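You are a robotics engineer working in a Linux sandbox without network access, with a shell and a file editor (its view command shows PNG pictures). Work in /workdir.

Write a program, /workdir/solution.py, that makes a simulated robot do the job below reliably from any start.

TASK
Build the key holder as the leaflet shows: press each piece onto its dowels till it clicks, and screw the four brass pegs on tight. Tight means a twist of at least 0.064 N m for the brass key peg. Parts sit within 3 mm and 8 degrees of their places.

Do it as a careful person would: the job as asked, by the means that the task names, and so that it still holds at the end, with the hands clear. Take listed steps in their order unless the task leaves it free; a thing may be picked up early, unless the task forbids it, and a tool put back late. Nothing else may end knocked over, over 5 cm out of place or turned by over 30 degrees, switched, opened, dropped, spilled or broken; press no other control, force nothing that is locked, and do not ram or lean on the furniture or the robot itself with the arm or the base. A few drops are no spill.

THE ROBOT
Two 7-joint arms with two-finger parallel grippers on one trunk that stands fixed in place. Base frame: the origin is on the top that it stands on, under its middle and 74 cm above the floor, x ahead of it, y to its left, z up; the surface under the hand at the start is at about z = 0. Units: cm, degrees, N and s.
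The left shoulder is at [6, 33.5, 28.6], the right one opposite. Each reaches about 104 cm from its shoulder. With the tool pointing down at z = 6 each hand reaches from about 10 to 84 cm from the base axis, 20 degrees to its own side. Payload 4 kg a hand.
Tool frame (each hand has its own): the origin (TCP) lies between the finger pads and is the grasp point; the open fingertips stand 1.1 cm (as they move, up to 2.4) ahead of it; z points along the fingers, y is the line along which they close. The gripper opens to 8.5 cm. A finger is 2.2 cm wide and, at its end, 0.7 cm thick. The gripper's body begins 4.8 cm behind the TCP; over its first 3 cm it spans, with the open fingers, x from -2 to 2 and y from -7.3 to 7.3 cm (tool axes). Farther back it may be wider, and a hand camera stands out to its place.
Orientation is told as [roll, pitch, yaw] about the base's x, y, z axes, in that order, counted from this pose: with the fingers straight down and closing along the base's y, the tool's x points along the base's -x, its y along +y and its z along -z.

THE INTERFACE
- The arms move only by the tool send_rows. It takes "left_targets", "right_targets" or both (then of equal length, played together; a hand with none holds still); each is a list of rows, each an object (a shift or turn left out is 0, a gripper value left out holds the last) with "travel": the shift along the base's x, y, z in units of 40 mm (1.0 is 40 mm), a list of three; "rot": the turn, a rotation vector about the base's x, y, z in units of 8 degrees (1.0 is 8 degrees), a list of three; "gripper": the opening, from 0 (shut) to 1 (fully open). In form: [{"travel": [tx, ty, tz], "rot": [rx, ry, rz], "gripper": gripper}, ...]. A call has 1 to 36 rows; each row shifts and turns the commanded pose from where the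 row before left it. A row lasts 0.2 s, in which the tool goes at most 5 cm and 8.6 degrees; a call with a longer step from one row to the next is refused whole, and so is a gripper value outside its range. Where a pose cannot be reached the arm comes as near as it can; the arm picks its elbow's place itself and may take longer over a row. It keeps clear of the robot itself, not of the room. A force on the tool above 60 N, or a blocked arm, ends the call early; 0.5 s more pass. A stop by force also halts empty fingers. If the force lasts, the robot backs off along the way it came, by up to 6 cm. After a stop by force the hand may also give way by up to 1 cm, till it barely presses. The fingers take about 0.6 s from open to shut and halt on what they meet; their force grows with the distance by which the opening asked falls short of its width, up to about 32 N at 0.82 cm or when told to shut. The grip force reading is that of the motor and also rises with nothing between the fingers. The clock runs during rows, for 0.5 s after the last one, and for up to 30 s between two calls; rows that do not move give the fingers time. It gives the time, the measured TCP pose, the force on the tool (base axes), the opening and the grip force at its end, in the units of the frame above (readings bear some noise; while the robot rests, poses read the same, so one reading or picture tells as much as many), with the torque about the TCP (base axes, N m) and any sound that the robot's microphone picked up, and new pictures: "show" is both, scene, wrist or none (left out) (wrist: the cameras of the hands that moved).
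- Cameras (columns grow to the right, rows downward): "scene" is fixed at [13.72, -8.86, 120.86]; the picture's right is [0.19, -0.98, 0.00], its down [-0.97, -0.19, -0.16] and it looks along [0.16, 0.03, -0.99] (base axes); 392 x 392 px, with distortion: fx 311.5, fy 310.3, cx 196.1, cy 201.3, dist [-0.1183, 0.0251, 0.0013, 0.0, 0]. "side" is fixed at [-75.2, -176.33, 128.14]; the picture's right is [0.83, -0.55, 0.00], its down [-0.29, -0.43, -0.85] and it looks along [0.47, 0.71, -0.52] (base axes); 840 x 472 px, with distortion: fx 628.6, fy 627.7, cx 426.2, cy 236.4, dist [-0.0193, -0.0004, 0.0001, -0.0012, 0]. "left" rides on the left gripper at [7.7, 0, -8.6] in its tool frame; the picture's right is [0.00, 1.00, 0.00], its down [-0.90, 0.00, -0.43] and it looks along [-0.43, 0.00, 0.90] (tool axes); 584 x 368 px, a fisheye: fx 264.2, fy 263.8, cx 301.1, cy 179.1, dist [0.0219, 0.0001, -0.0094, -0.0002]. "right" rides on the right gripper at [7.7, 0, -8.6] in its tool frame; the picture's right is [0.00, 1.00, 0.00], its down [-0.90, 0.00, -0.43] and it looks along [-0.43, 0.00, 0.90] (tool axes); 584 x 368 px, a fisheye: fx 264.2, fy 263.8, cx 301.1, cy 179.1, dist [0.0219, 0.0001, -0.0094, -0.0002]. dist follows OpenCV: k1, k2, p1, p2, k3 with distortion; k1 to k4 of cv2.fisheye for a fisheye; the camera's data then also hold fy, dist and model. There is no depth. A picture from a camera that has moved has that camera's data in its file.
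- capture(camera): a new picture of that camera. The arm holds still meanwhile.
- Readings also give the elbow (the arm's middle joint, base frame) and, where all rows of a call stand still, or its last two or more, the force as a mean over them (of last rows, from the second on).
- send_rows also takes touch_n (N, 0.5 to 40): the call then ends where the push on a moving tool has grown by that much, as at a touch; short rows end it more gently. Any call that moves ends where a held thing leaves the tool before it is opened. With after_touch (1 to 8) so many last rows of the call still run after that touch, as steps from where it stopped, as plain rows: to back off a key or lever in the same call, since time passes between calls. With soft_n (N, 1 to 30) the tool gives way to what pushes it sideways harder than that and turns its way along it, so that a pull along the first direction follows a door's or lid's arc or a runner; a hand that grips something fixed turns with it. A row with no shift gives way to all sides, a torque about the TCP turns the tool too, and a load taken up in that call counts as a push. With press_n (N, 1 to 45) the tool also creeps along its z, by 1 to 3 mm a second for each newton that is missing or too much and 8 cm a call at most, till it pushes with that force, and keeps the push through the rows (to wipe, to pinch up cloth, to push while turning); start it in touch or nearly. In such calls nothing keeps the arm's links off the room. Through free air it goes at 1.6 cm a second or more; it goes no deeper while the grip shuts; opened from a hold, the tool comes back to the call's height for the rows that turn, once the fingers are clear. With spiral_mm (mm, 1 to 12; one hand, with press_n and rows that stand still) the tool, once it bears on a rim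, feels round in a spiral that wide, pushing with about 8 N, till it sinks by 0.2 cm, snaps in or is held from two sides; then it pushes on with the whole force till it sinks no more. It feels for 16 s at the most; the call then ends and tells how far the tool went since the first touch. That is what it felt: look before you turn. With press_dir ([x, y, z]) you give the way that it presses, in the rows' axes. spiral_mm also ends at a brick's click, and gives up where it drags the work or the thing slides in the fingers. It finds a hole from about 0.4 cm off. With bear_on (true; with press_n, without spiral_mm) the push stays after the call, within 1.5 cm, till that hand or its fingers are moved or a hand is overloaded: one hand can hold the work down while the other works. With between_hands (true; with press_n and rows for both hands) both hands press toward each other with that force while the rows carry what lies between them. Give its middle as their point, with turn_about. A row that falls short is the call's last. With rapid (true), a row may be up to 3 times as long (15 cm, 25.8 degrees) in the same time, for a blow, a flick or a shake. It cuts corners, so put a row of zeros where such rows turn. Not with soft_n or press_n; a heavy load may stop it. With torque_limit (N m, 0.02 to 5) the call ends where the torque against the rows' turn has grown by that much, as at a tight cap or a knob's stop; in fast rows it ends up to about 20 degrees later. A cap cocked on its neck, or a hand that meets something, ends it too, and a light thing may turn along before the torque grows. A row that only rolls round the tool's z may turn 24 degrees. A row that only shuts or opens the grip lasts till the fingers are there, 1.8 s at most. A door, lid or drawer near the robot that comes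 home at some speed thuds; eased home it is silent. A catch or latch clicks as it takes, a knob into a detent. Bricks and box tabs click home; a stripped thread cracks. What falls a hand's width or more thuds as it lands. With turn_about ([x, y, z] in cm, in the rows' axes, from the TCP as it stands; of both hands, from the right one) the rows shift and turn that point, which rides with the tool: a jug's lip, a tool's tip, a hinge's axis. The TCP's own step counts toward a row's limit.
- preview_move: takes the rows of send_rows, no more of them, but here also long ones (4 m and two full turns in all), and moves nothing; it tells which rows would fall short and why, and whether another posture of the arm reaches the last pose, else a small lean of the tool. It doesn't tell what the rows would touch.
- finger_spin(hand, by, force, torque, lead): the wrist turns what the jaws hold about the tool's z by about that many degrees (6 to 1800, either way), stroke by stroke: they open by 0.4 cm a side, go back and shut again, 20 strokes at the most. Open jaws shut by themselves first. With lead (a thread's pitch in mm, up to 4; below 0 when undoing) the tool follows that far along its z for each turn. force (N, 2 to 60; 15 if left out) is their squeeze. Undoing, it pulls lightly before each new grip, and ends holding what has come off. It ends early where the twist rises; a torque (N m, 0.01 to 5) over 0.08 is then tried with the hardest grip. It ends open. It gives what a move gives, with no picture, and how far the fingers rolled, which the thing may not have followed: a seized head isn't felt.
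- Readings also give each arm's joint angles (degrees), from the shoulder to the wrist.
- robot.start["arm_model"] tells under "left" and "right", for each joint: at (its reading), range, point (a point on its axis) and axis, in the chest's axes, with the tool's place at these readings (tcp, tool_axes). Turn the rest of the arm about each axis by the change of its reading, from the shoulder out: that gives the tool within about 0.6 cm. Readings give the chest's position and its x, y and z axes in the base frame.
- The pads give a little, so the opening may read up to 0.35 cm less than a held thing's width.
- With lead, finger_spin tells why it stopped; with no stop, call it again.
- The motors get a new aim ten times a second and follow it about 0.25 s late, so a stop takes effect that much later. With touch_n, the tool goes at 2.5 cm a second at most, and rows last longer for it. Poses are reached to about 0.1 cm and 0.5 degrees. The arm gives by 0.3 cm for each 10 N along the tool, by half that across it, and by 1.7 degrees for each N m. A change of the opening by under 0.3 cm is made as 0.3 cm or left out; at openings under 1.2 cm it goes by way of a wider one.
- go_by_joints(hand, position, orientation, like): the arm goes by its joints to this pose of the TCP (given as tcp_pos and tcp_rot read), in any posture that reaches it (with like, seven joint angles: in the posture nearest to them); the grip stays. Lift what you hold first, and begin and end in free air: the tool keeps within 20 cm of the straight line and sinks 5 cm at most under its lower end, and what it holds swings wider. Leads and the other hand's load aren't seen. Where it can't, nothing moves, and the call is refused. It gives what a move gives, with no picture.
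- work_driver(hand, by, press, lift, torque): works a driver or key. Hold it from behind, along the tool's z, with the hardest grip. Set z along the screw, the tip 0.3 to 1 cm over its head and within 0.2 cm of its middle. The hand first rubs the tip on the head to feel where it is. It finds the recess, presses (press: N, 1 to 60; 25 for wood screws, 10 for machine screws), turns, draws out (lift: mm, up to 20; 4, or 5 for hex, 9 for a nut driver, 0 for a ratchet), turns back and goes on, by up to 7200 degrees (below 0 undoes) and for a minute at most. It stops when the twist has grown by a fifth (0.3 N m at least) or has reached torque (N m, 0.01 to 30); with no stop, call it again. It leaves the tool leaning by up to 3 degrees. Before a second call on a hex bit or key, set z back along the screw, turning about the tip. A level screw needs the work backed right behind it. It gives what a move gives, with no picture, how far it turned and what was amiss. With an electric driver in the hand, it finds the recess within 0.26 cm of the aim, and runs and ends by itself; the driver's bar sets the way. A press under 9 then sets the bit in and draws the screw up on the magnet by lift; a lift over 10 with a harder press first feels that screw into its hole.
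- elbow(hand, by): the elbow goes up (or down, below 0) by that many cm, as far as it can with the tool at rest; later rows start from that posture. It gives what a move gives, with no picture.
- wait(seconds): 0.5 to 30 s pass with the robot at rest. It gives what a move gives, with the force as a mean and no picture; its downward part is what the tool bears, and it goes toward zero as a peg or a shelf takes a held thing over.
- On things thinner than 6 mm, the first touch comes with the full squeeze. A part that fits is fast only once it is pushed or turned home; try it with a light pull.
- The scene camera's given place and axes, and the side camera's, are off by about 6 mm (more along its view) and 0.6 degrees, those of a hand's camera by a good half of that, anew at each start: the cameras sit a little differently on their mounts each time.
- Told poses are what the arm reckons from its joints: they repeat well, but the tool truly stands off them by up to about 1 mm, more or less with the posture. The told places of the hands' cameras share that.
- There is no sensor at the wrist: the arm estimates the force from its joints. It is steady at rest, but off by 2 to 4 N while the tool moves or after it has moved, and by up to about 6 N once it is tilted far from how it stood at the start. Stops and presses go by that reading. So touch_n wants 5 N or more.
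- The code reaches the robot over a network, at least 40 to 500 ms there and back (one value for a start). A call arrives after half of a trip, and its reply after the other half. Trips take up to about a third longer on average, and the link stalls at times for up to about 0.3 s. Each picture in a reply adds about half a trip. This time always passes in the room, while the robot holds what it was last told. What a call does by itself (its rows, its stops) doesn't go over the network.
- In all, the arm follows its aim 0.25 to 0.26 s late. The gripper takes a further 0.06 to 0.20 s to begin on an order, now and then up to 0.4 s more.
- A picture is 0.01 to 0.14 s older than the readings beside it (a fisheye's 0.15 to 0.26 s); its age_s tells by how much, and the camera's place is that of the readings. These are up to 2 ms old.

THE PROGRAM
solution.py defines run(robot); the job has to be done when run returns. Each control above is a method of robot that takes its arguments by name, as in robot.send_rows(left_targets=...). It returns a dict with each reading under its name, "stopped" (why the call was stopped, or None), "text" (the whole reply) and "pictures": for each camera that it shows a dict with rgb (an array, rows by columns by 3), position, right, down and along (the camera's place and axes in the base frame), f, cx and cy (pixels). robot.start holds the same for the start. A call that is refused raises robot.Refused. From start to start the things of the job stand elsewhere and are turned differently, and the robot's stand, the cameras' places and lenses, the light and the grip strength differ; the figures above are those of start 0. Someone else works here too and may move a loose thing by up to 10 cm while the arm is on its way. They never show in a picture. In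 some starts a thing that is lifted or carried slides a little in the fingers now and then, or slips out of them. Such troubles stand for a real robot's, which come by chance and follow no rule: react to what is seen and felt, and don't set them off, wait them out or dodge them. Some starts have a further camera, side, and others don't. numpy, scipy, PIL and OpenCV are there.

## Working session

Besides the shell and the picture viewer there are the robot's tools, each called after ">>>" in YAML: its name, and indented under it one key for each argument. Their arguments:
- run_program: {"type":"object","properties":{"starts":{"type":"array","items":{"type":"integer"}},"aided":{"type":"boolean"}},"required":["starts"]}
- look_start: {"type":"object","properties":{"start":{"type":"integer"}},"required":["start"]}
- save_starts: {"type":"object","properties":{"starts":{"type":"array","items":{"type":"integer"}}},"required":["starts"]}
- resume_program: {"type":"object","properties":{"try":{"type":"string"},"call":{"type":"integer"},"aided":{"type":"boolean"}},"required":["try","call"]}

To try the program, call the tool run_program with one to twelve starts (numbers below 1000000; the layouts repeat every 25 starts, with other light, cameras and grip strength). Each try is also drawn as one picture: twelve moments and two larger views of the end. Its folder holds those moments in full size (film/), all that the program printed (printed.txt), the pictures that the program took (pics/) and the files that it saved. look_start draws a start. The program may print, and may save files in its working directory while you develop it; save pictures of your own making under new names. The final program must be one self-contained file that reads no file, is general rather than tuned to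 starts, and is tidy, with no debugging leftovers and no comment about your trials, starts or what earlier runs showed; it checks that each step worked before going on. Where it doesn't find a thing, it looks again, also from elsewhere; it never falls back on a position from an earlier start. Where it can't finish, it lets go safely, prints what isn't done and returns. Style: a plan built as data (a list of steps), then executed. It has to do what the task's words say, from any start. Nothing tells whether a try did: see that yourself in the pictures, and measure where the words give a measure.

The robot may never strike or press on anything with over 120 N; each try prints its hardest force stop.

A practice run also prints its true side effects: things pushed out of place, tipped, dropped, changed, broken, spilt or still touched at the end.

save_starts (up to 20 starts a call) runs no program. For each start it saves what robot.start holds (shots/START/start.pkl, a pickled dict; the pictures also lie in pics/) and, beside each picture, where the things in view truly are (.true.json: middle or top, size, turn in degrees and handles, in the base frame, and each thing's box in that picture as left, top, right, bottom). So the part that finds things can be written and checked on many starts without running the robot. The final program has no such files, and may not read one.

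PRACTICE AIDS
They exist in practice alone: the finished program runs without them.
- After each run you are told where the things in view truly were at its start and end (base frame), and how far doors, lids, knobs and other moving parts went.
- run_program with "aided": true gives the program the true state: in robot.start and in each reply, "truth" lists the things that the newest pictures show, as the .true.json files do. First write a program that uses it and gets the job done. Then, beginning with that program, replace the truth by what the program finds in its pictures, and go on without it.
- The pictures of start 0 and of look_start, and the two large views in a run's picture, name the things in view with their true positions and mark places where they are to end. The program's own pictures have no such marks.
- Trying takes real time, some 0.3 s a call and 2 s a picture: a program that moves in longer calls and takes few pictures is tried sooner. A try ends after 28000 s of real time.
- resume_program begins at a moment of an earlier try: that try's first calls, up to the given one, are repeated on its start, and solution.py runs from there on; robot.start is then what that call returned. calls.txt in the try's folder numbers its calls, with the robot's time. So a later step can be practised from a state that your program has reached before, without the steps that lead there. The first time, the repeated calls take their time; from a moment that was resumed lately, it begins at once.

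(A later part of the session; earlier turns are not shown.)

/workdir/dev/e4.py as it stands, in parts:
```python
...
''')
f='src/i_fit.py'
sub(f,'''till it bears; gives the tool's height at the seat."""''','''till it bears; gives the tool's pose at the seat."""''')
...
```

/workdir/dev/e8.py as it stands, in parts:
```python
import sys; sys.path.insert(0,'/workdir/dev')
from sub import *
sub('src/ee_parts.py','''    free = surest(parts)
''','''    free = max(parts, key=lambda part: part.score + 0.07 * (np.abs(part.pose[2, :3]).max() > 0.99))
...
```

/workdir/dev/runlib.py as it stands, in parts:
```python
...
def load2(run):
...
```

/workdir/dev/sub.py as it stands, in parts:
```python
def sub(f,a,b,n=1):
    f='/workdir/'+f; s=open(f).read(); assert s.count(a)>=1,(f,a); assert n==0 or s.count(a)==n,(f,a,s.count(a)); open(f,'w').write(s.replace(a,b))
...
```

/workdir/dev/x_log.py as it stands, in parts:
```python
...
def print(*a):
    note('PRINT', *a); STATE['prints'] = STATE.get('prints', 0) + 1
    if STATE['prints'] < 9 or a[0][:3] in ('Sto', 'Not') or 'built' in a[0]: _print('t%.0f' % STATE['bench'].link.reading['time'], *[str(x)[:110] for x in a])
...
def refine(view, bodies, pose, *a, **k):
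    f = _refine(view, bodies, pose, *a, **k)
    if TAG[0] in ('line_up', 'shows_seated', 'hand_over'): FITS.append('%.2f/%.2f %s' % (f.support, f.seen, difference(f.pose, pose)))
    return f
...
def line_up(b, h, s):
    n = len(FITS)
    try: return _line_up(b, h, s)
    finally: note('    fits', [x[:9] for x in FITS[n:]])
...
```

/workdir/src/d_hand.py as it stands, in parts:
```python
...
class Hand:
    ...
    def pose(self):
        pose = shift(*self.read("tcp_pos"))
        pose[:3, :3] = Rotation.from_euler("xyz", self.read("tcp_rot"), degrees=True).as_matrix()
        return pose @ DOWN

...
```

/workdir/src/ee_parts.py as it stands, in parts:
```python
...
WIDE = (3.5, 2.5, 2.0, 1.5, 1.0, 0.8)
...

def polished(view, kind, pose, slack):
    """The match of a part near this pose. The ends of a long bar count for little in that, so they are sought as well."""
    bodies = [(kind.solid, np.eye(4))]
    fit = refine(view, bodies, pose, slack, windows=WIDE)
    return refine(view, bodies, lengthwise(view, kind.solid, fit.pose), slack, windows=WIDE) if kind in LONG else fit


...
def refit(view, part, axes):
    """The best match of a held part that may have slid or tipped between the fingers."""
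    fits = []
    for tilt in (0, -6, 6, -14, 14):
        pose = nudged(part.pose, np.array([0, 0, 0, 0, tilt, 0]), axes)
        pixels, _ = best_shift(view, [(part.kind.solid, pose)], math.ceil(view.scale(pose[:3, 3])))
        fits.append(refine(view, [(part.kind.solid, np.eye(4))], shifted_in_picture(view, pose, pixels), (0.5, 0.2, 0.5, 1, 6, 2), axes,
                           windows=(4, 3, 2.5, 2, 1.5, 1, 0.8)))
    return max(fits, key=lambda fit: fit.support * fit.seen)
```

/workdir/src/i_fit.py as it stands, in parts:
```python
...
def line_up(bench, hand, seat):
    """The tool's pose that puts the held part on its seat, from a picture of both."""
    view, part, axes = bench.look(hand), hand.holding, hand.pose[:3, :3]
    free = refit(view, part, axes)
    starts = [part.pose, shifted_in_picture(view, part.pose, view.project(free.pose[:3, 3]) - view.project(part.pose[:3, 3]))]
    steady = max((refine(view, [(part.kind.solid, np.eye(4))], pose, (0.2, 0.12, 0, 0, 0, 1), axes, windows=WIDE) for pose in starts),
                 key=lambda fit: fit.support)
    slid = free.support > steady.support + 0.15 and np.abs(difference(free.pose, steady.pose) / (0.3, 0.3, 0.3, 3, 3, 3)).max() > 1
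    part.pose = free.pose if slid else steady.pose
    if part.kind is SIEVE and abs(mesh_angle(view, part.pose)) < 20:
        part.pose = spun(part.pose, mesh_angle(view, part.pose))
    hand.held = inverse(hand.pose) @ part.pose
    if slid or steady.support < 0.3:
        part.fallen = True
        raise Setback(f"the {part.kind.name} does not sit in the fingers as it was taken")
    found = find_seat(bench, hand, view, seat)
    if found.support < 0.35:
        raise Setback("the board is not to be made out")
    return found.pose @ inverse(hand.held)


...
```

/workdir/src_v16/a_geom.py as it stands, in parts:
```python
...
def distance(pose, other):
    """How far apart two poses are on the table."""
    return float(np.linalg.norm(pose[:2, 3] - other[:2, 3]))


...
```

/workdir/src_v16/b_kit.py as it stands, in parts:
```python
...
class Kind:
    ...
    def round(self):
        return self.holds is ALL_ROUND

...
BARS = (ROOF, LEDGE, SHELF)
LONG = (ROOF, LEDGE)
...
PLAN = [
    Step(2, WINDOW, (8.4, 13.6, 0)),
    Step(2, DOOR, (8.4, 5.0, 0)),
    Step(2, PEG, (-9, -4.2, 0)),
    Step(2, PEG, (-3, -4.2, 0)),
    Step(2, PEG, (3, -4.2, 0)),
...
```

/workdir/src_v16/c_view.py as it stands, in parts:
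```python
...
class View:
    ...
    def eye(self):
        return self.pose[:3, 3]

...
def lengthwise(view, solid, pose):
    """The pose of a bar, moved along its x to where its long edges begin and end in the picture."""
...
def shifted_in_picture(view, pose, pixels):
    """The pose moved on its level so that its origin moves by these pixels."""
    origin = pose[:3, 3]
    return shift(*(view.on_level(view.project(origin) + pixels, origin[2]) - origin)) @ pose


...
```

View /workdir/pics/m.png

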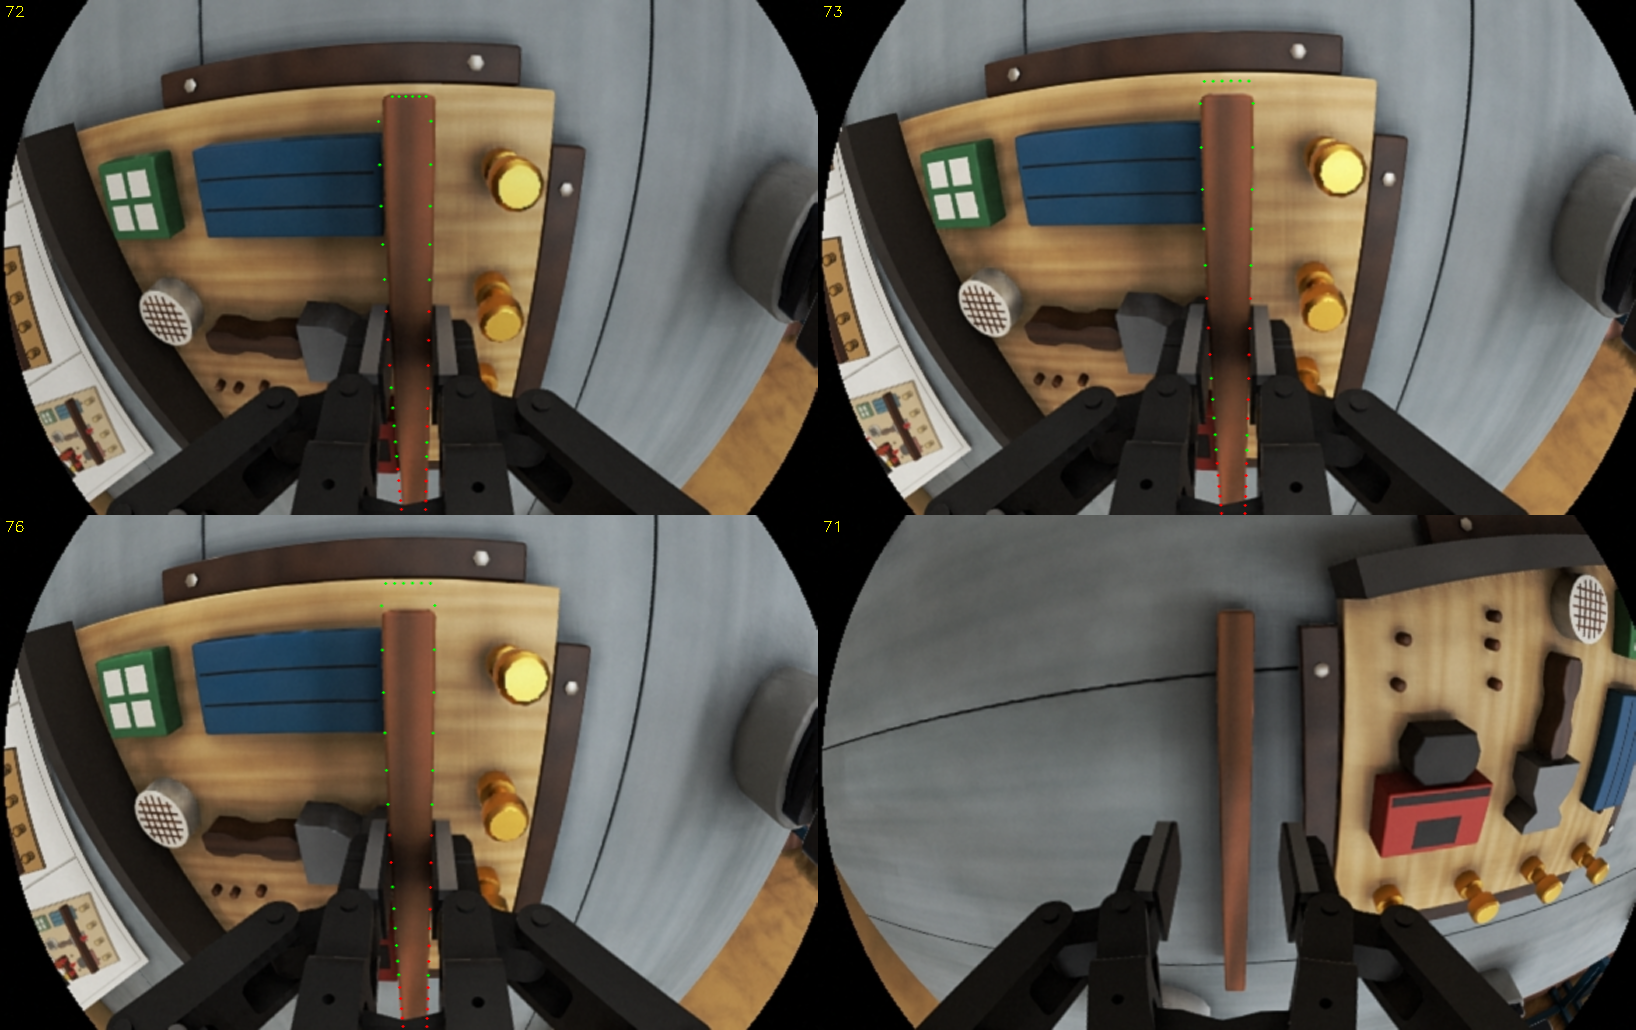

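```bash
cd /workdir && cat > dev/t76.py <<'E'
# line_up replays against the truth
from runlib import *
import glob
def one(run):
    b,L,view=load2(run); out=[]
    for i,l in enumerate(L):
        if l[0]!='line_up' or not l[2].get('truth') or not l[2].get('state'): continue
        v=view(i); h=v.hand; p=h.holding; k=p.kind
        if ONLY and k not in BARS: continue
        T=[t for t in l[2]['truth'] if t['name'].split()[-1]==k.name.split()[-1]]
        t=min(T,key=lambda t:math.dist(t['centre'],p.pose[:3,3]),default=None)
        if t is None: continue
        P0=p.pose=h.pose@h.held; b.look=lambda hand=None,v=v: v
        seat=b.board@min((s for s in PLAN if s.kind is k),key=lambda s:distance(b.board@s.seat,P0)).seat
        msg=''
        try: line_up(b,h,seat)
        except Setback as e: msg='SETBACK'
        del b.look
        e=h.pose[:3,:3].T@(p.pose[:3,3]-t['centre']); e0=h.pose[:3,:3].T@(P0[:3,3]-t['centre'])
        out.append((k.name,e,msg,'%s %d %s before %s after %s tilt %s %s'%(run,i,k.name,e0.round(2),e.round(2),t.get('tilt'),msg)))
    return out
ONLY=sys.argv[1]=='bars'
if __name__=='__main__':
    from multiprocessing import Pool
    cv2.setNumThreads(1)
    runs=[r.split('/')[-1] for pat in sys.argv[2:] for r in sorted(glob.glob('../runs/'+pat))]
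    with Pool(2) as p: R=[x for o in p.imap(one,runs) for x in o]
    for x in R:
        if abs(x[1][0])>0.25 or abs(x[1][1])>0.25 or x[2]: print(x[3])
    for k in sorted({x[0] for x in R}):
        e=np.array([x[1] for x in R if x[0]==k and not x[2]]); print(k,len(e),e.mean(axis=0).round(2),e.std(axis=0).round(2))
E
cd dev; export OMP_NUM_THREADS=1 OPENBLAS_NUM_THREADS=1; timeout 570 python3 t76.py bars '01[5-9]_*' '020_*'
```

```text
017_start2 79 ledge before [-0.1  -0.06  0.06] after [0.36 0.08 0.05] tilt 0 
017_start3 83 ledge before [-0.05  0.01  0.04] after [0.3  0.14 0.04] tilt 0 
018_start5 67 ledge before [-0.14  0.01  0.02] after [0.25 0.06 0.02] tilt 0 
018_start5 68 ledge before [0.29 0.04 0.01] after [ 0.69 -0.04  0.01] tilt 1 
018_start5 69 ledge before [ 0.67 -0.03 -0.04] after [ 0.7   0.02 -0.04] tilt 0 
018_start5 72 ledge before [0.68 0.07 0.2 ] after [-0.39  0.05  0.2 ] tilt 0 
018_start6 71 ledge before [0.1  0.01 0.04] after [0.27 0.07 0.04] tilt 0 
018_start6 79 shelf before [-0.16  0.06 -0.18] after [-0.06 -0.02  0.35] tilt 3 SETBACK
019_start13 83 ledge before [ 0.09 -0.03  0.02] after [ 0.32 -0.01  0.01] tilt 0 
019_start14 204 shelf before [-0.43  0.05  0.05] after [-0.16 -0.09  0.78] tilt 1 SETBACK
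019_start15 71 shelf before [-0.03 -0.02 -0.03] after [-0.18 -0.19  0.45] tilt 0 SETBACK
020_start14 88 shelf before [-0.06  0.   -0.24] after [-0.29 -0.16  0.26] tilt 4 SETBACK
020_start17 60 roof before [-0.16 -0.03 -0.02] after [ 0.36 -0.17 -0.02] tilt 0 
020_start17 61 roof before [ 0.42 -0.12 -0.03] after [ 0.42 -0.11 -0.03] tilt 1 
020_start20 72 ledge before [-0.07  0.03 -0.04] after [ 0.43  0.13 -0.04] tilt 2 
020_start20 73 ledge before [0.46 0.09 0.05] after [0.79 0.11 0.06] tilt 3 
020_start20 76 ledge before [0.81 0.14 0.34] after [1.02 0.14 0.34] tilt 0 
ledge 28 [0.14 0.05 0.04] [0.34 0.11 0.08]
roof 23 [ 0.04 -0.04  0.  ] [0.13 0.09 0.06]
shelf 21 [-0.07 -0.01  0.03] [0.06 0.08 0.03]
```

```bash
cd /workdir && cat > dev/e9.py <<'E'
import sys; sys.path.insert(0,'/workdir/dev')
from sub import *
f='src/ee_parts.py'
sub(f,'def polished(view, kind, pose, slack):','def polished(view, kind, pose, slack, axes=np.eye(3), windows=WIDE):')
sub(f,'''    fit = refine(view, bodies, pose, slack, windows=WIDE)
    return refine(view, bodies, lengthwise(view, kind.solid, fit.pose), slack, windows=WIDE) if kind in LONG else fit''',
'''    fit = refine(view, bodies, pose, slack, axes, windows=windows)
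    return refine(view, bodies, lengthwise(view, kind.solid, fit.pose), slack, axes, windows=WIDE) if kind in LONG else fit''')
sub(f,'''        fits.append(refine(view, [(part.kind.solid, np.eye(4))], shifted_in_picture(view, pose, pixels), (0.5, 0.2, 0.5, 1, 6, 2), axes,
                           windows=(4, 3, 2.5, 2, 1.5, 1, 0.8)))''','''        fits.append(polished(view, part.kind, shifted_in_picture(view, pose, pixels), (0.5, 0.2, 0.5, 1, 6, 2), axes, (4, *WIDE)))''')
sub('src/i_fit.py','''    steady = max((refine(view, [(part.kind.solid, np.eye(4))], pose, (0.2, 0.12, 0, 0, 0, 1), axes, windows=WIDE) for pose in starts),
                 key=lambda fit: fit.support)''','''    steady = max((polished(view, part.kind, pose, (0.2, 0.12, 0, 0, 0, 1), axes) for pose in starts), key=lambda fit: fit.support)''')
E
python3 dev/e9.py; cd dev; export OMP_NUM_THREADS=1 OPENBLAS_NUM_THREADS=1; timeout 570 python3 t76.py all '01[5-9]_*' '020_*'
```

```text
015_start1 49 brass peg before [-0.14 -0.04  0.06] after [-0.16 -0.14  0.06] tilt 3 SETBACK
015_start1 52 brass peg before [-0.13 -0.07  0.06] after [-0.19 -0.17  0.06] tilt 4 SETBACK
015_start1 54 brass peg before [-0.16 -0.04  0.02] after [-0.1  -0.18  0.02] tilt 2 SETBACK
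015_start1 56 brass peg before [-0.2  -0.01  0.05] after [-0.22 -0.13  0.05] tilt 1 SETBACK
015_start1 58 brass peg before [-0.19 -0.09  0.02] after [-0.25 -0.19  0.02] tilt 1 SETBACK
015_start1 61 brass peg before [-0.23 -0.02  0.03] after [-0.33 -0.15  0.03] tilt 1 SETBACK
015_start1 63 brass peg before [-0.2   0.01  0.04] after [-0.29 -0.07  0.04] tilt 0 SETBACK
015_start1 65 brass peg before [-0.18 -0.06  0.03] after [-0.33 -0.13  0.14] tilt 5 SETBACK
015_start1 67 brass peg before [-0.19  0.03 -0.02] after [-0.23 -0.07 -0.02] tilt 4 SETBACK
015_start1 70 brass peg before [-0.12 -0.1   0.52] after [-0.42 -0.09  0.52] tilt 1 
015_start1 76 sieve before [-0.15 -0.1   0.05] after [-0.19 -0.21  0.05] tilt 1 SETBACK
015_start1 78 sieve before [-0.19 -0.08  0.03] after [-0.24 -0.22  0.03] tilt 1 SETBACK
015_start1 80 sieve before [-0.24 -0.03  0.02] after [-0.34 -0.09  0.02] tilt 1 SETBACK
015_start1 82 sieve before [-0.23 -0.02  0.06] after [-0.37 -0.11  0.06] tilt 0 SETBACK
015_start1 84 sieve before [-0.19 -0.03 -0.05] after [-0.25 -0.11 -0.05] tilt 1 SETBACK
015_start1 86 sieve before [-0.13 -0.09  0.03] after [-0.22 -0.19  0.03] tilt 1 SETBACK
015_start1 88 sieve before [-0.23 -0.05  0.02] after [-0.21 -0.17  0.02] tilt 1 SETBACK
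015_start1 90 sieve before [-0.07 -0.15  0.05] after [-0.12 -0.26  0.05] tilt 1 SETBACK
015_start1 93 sieve before [-0.28  0.02 -0.02] after [-0.35 -0.03 -0.02] tilt 0 SETBACK
015_start1 95 sieve before [-0.14 -0.1   0.03] after [-0.13 -0.2   0.03] tilt 2 SETBACK
015_start1 97 sieve before [-0.12  0.05  0.01] after [-0.26  0.02  0.01] tilt 1 SETBACK
015_start1 99 sieve before [-0.03 -0.07  0.  ] after [-0.03 -0.18  0.  ] tilt 1 SETBACK
015_start1 101 sieve before [-0.19  0.13  0.04] after [-0.33  0.12  0.04] tilt 1 SETBACK
015_start1 103 sieve before [-0.08 -0.03 -0.02] after [-0.03 -0.1  -0.02] tilt 0 SETBACK
015_start1 105 sieve before [-0.14  0.06  0.04] after [-0.29  0.03  0.04] tilt 1 SETBACK
015_start1 107 sieve before [-0.01 -0.08 -0.01] after [ 0.01 -0.14 -0.01] tilt 1 SETBACK
015_start1 109 sieve before [-0.12  0.14  0.02] after [-0.21  0.15  0.02] tilt 1 SETBACK
015_start1 111 sieve before [-0.04  0.04  0.03] after [ 0.   -0.01  0.03] tilt 1 SETBACK
015_start1 113 sieve before [-0.1  -0.04  0.01] after [-0.23 -0.13  0.01] tilt 0 SETBACK
015_start1 115 sieve before [-0.09 -0.13  0.04] after [-0.26 -0.26  0.04] tilt 0 SETBACK
015_start1 118 sieve before [-0.    0.08  0.05] after [-0.17  0.09  0.05] tilt 0 SETBACK
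015_start1 120 sieve before [-0.27  0.04  0.04] after [-0.33  0.01  0.04] tilt 1 SETBACK
015_start1 122 sieve before [-0.24 -0.01  0.02] after [-0.39 -0.08  0.02] tilt 1 SETBACK
015_start1 124 sieve before [-0.21 -0.11  0.11] after [-0.3  -0.22  0.11] tilt 1 SETBACK
015_start1 127 sieve before [-0.18  0.05 -0.01] after [-0.32 -0.02 -0.01] tilt 0 SETBACK
015_start1 129 sieve before [-0.11 -0.03 -0.02] after [-0.05 -0.14 -0.02] tilt 1 SETBACK
015_start1 131 sieve before [-0.14 -0.13  0.05] after [-0.18 -0.24  0.05] tilt 1 SETBACK
015_start1 133 sieve before [-0.17 -0.06  0.02] after [-0.28 -0.19  0.02] tilt 1 SETBACK
015_start1 137 sieve before [-0.12 -0.02 -0.02] after [-0.18  0.01 -0.02] tilt 0 SETBACK
015_start4 33 brass peg before [-0.05  0.05  0.02] after [-0.25  0.02  0.02] tilt 0 
015_start4 34 brass peg before [-0.28  0.02  0.15] after [-0.13  0.04 -0.01] tilt 9 SETBACK
015_start4 36 brass peg before [-0.13  0.02  0.03] after [-0.24  0.18  0.03] tilt 1 SETBACK
015_start4 38 brass peg before [-0.06  0.02  0.02] after [-0.17  0.11  0.02] tilt 1 SETBACK
015_start4 40 brass peg before [0.04 0.03 0.09] after [-0.08  0.22  0.09] tilt 4 SETBACK
015_start4 43 brass peg before [ 0.05 -0.02  0.1 ] after [-0.29  0.17  0.29] tilt 5 SETBACK
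015_start4 45 brass peg before [-0.   -0.03  0.01] after [-0.03  0.18 -0.09] tilt 6 SETBACK
015_start4 47 brass peg before [-0.16  0.   -0.05] after [-0.08  0.2  -0.05] tilt 1 SETBACK
015_start4 49 brass peg before [-0.1   0.03  0.04] after [-0.1   0.19  0.04] tilt 4 SETBACK
015_start4 51 brass peg before [-0.11  0.07 -0.01] after [-0.03  0.25 -0.01] tilt 1 
015_start4 53 brass peg before [-0.12 -0.01 -0.  ] after [-0.13  0.15 -0.  ] tilt 1 SETBACK
015_start4 55 brass peg before [-0.1   0.02 -0.01] after [-0.17  0.2  -0.01] tilt 3 SETBACK
015_start4 57 brass peg before [-0.02  0.07  0.02] after [-0.04  0.25  0.02] tilt 4 SETBACK
015_start4 59 brass peg before [-0.01  0.07 -0.01] after [ 0.02  0.27 -0.19] tilt 6 SETBACK
015_start4 62 brass peg before [-0.17  0.18  0.64] after [-0.19  0.18  0.29] tilt 5 SETBACK
015_start4 64 brass peg before [-0.09  0.05 -0.01] after [ 0.02  0.21 -0.01] tilt 3 SETBACK
015_start4 67 brass peg before [-0.11  0.13  0.68] after [-0.05  0.08  0.05] tilt 2 SETBACK
015_start4 69 brass peg before [-0.05  0.07 -0.01] after [-0.25  0.06 -0.01] tilt 0 SETBACK
015_start4 71 brass peg before [ 0.08  0.04 -0.01] after [-0.1   0.06 -0.01] tilt 0 SETBACK
015_start4 73 brass peg before [-0.07  0.   -0.02] after [-0.09  0.06 -0.02] tilt 0 SETBACK
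015_start4 75 brass peg before [-0.06  0.08  0.02] after [-0.09  0.14  0.02] tilt 0 SETBACK
015_start4 81 brass peg before [-0.15  0.02  0.01] after [-0.08  0.11  0.01] tilt 0 SETBACK
015_start4 83 brass peg before [ 0.03 -0.01 -0.01] after [-0.07  0.05 -0.01] tilt 0 SETBACK
015_start4 86 brass peg before [-0.    0.1   0.02] after [-0.08  0.13  0.02] tilt 1 SETBACK
015_start4 89 brass peg before [0.12 0.02 0.01] after [-0.09  0.08  0.01] tilt 0 SETBACK
015_start4 91 brass peg before [0.18 0.07 0.03] after [-0.07  0.14  0.03] tilt 0 SETBACK
015_start4 93 brass peg before [ 0.15  0.04 -0.  ] after [ 0.04  0.09 -0.  ] tilt 1 SETBACK
015_start4 96 brass peg before [-0.    0.09  0.53] after [-0.28  0.03  0.53] tilt 1 
015_start4 99 brass peg before [ 0.09 -0.01 -0.  ] after [-0.05  0.07 -0.  ] tilt 0 SETBACK
016_start4 30 brass peg before [0.03 0.03 0.04] after [-0.26 -0.02  0.04] tilt 0 
016_start4 75 roof before [ 0.11  0.09 -0.06] after [ 0.43  0.1  -0.06] tilt 0 
017_start0 90 cheese before [-0.07 -0.04  0.49] after [-0.57 -0.06  0.49] tilt 90 
017_start0 91 cheese before [-0.63 -0.03  0.48] after [-0.65  0.01  0.36] tilt 90 SETBACK
017_start3 73 mortar before [0.01 0.07 0.01] after [0.04 0.26 0.01] tilt 1 
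017_start7 50 pot before [-0.15  0.04  0.06] after [-0.25  0.07  0.06] tilt 0 
018_start10 71 roof before [-0.11 -0.02  0.02] after [ 0.27 -0.09  0.02] tilt 0 
018_start11 24 window before [-0.07 -0.03  0.21] after [-0.26  0.06  0.21] tilt 0 
018_start5 61 stove before [-0.18 -0.03 -0.01] after [-0.28 -0.15 -0.01] tilt 0 
018_start5 91 cheese before [-0.16  0.03 -0.28] after [-0.38  0.03  0.24] tilt 0 SETBACK
018_start6 79 shelf before [-0.16  0.06 -0.18] after [-0.11  0.05 -0.11] tilt 3 SETBACK
018_start8 59 pot before [-0.03 -0.02 -0.47] after [-0.2   0.14  0.11] tilt 0 SETBACK
018_start8 73 roof before [-0.    0.01 -0.05] after [ 0.51 -0.05 -0.05] tilt 1 
018_start9 46 brass peg before [ 0.17 -0.14 -0.55] after [ 0.28 -0.17 -0.55] tilt 4 
018_start9 73 stove before [-0.16 -0.05 -0.31] after [-0.09 -0.02  0.01] tilt 2 SETBACK
019_start12 43 brass peg before [-0.24 -0.06  0.05] after [-0.33  0.03  0.05] tilt 2 
019_start12 44 brass peg before [-0.48  0.01  0.39] after [-0.66  0.04  0.39] tilt 2 
019_start12 49 brass peg before [-0.13  0.01  0.44] after [-0.17 -0.    0.02] tilt 8 SETBACK
019_start12 51 brass peg before [-0.32 -0.02 -0.05] after [-0.4   0.07 -0.05] tilt 0 
019_start13 27 window before [-0.2   0.03  0.03] after [-0.27 -0.05  0.03] tilt 0 
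019_start13 35 window before [-0.32  0.02  0.26] after [-0.26 -0.08  0.26] tilt 0 
019_start13 96 cheese before [-0.09 -0.01  0.12] after [-0.25 -0.05  0.12] tilt 1 
019_start14 25 window before [-0.19 -0.02 -0.04] after [-0.26 -0.13 -0.04] tilt 0 
019_start14 30 window before [-0.15 -0.02 -0.5 ] after [-0.26  0.01  0.07] tilt 0 SETBACK
019_start14 62 door before [-0.05 -0.01 -0.39] after [-0.08  0.11  0.03] tilt 1 SETBACK
019_start14 195 roof before [-0.15 -0.01  0.03] after [ 0.56 -0.09  0.02] tilt 0 
019_start14 204 shelf before [-0.43  0.05  0.05] after [-0.16 -0.09  0.78] tilt 1 SETBACK
019_start14 215 cheese before [-0.18 -0.01 -0.01] after [-0.25 -0.13 -0.01] tilt 0 
019_start15 71 shelf before [-0.03 -0.02 -0.03] after [-0.18 -0.19  0.45] tilt 0 SETBACK
019_start16 77 roof before [ 0.03 -0.01  0.  ] after [ 0.4  -0.09  0.01] tilt 1 
019_start6 65 roof before [0.08 0.05 0.01] after [0.8  0.06 0.01] tilt 0 
019_start6 73 shelf before [ 0.01 -0.05  0.04] after [-0.67 -0.09  0.33] tilt 0 SETBACK
020_start12 29 door before [-0.39 -0.12  0.14] after [-0.36 -0.04  0.14] tilt 1 
020_start12 38 brass peg before [-0.14  0.02  0.03] after [-0.25 -0.06  0.03] tilt 0 
020_start12 54 sieve before [-0.12  0.07  0.02] after [-0.26 -0.01  0.02] tilt 1 
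020_start12 57 pestle before [-0.37 -0.08  0.02] after [-0.4  -0.02  0.02] tilt 1 
020_start12 64 mortar before [-0.38 -0.04  0.06] after [-0.38  0.05  0.06] tilt 0 
020_start12 68 stove before [-0.36 -0.09  0.03] after [-0.45  0.01  0.03] tilt 0 
020_start12 71 roof before [-0.09 -0.02  0.05] after [ 0.52 -0.1   0.05] tilt 0 
020_start12 74 ledge before [-0.23  0.12 -0.03] after [-0.17  0.27 -0.03] tilt 0 
020_start12 85 water jar before [ 0.01  0.08 -0.73] after [-0.01  0.07 -0.12] tilt 2 SETBACK
020_start12 87 water jar before [-0.32 -0.05  0.04] after [-0.48  0.04  0.04] tilt 0 
020_start14 21 window before [-0.15  0.   -0.45] after [-0.17 -0.07  0.05] tilt 1 SETBACK
020_start14 23 window before [-0.16  0.   -0.58] after [-0.25 -0.11  0.04] tilt 2 SETBACK
020_start14 88 shelf before [-0.06  0.   -0.24] after [-0.29 -0.16  0.25] tilt 4 SETBACK
020_start14 97 cheese before [-0.19  0.02  0.03] after [-0.29 -0.08  0.03] tilt 0 
020_start17 61 roof before [ 0.42 -0.12 -0.03] after [ 1.17 -0.11 -0.03] tilt 1 
020_start18 24 door before [-0.18 -0.06  0.02] after [-0.25  0.    0.02] tilt 1 
020_start19 60 roof before [ 0.08 -0.03 -0.05] after [ 0.41 -0.   -0.05] tilt 0 
brass peg 119 [-0.12 -0.03  0.01] [0.11 0.09 0.11]
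cheese 20 [-0.16 -0.02  0.07] [0.13 0.08 0.11]
door 25 [-0.11  0.11  0.01] [0.09 0.08 0.06]
ledge 28 [-0.06  0.05  0.04] [0.09 0.11 0.08]
mortar 22 [-0.11  0.09  0.04] [0.1  0.09 0.03]
pestle 24 [-0.09  0.09  0.01] [0.1  0.09 0.05]
pot 23 [-0.08  0.05  0.02] [0.09 0.09 0.04]
roof 23 [ 0.24 -0.05  0.  ] [0.31 0.09 0.06]
shelf 20 [-0.07 -0.01  0.03] [0.06 0.08 0.03]
sieve 25 [-0.11 -0.04  0.04] [0.09 0.07 0.04]
stove 22 [-0.12  0.06 -0.  ] [0.1  0.09 0.04]
water jar 21 [-0.08 -0.01 -0.01] [0.14 0.08 0.13]
window 41 [-0.16 -0.03  0.02] [0.07 0.09 0.07]
```

```bash
cd /workdir; ls; wc -l src/*.py; ls dev; ls runs | tail -20
```

```text
__pycache__
dev
pics
runs
shots
solution.py
src
src_v13
src_v14
src_v15
src_v16
start0
summ.py
summ2.py
   185 src/a_geom.py
   108 src/b_kit.py
    90 src/bb_gripper.py
   257 src/c_view.py
   225 src/d_hand.py
    92 src/e_room.py
   217 src/ee_parts.py
   323 src/f_bench.py
   236 src/g_plan.py
   174 src/h_take.py
   190 src/i_fit.py
    80 src/j_run.py
  2177 total
base.py
build.sh
c.py
calls.py
dbg.py
dry.py
e1.py
e2.py
e3.py
e4.py
e5.py
e6.py
e7.py
e8.py
e9.py
e_drop.py
e_pull.py
lib.py
mont.py
n.sh
pegs.pkl
runlib.py
show.py
sub.py
t1.py
t10.py
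t11.py
t12.py
t13.py
t14.py
t15.py
t16.py
t17.py
t18.py
t19.py
t2.py
t20.py
t21.py
t22.py
t23.py
t24.py
t25.py
t26.py
t27.py
t28.py
t29.py
t3.py
t30.py
t31.py
t32.py
t33.py
t34.py
t35.py
t36.py
t37.py
t38.py
t39.py
t4.py
t40.py
t41.py
t42.py
t43.py
t44.py
t45.py
t46.py
t47.py
t5.py
t50.py
t51.py
t52.py
t53.py
t54.py
t55.py
t56.py
t57.py
t58.py
t59.py
t6.py
t60.py
t61.py
t62.py
t63.py
t64.py
t65.py
t66.py
t67.py
t68.py
t69.py
t7.py
t70.py
t71.py
t72.py
t73.py
t74.py
t75.py
t76.py
t8.py
t9.py
x_log.py
017_start3
017_start7
018_start10
018_start11
018_start5
018_start6
018_start8
018_start9
019_start12
019_start13
019_start14
019_start15
019_start16
019_start6
020_start12
020_start14
020_start17
020_start18
020_start19
020_start20
```

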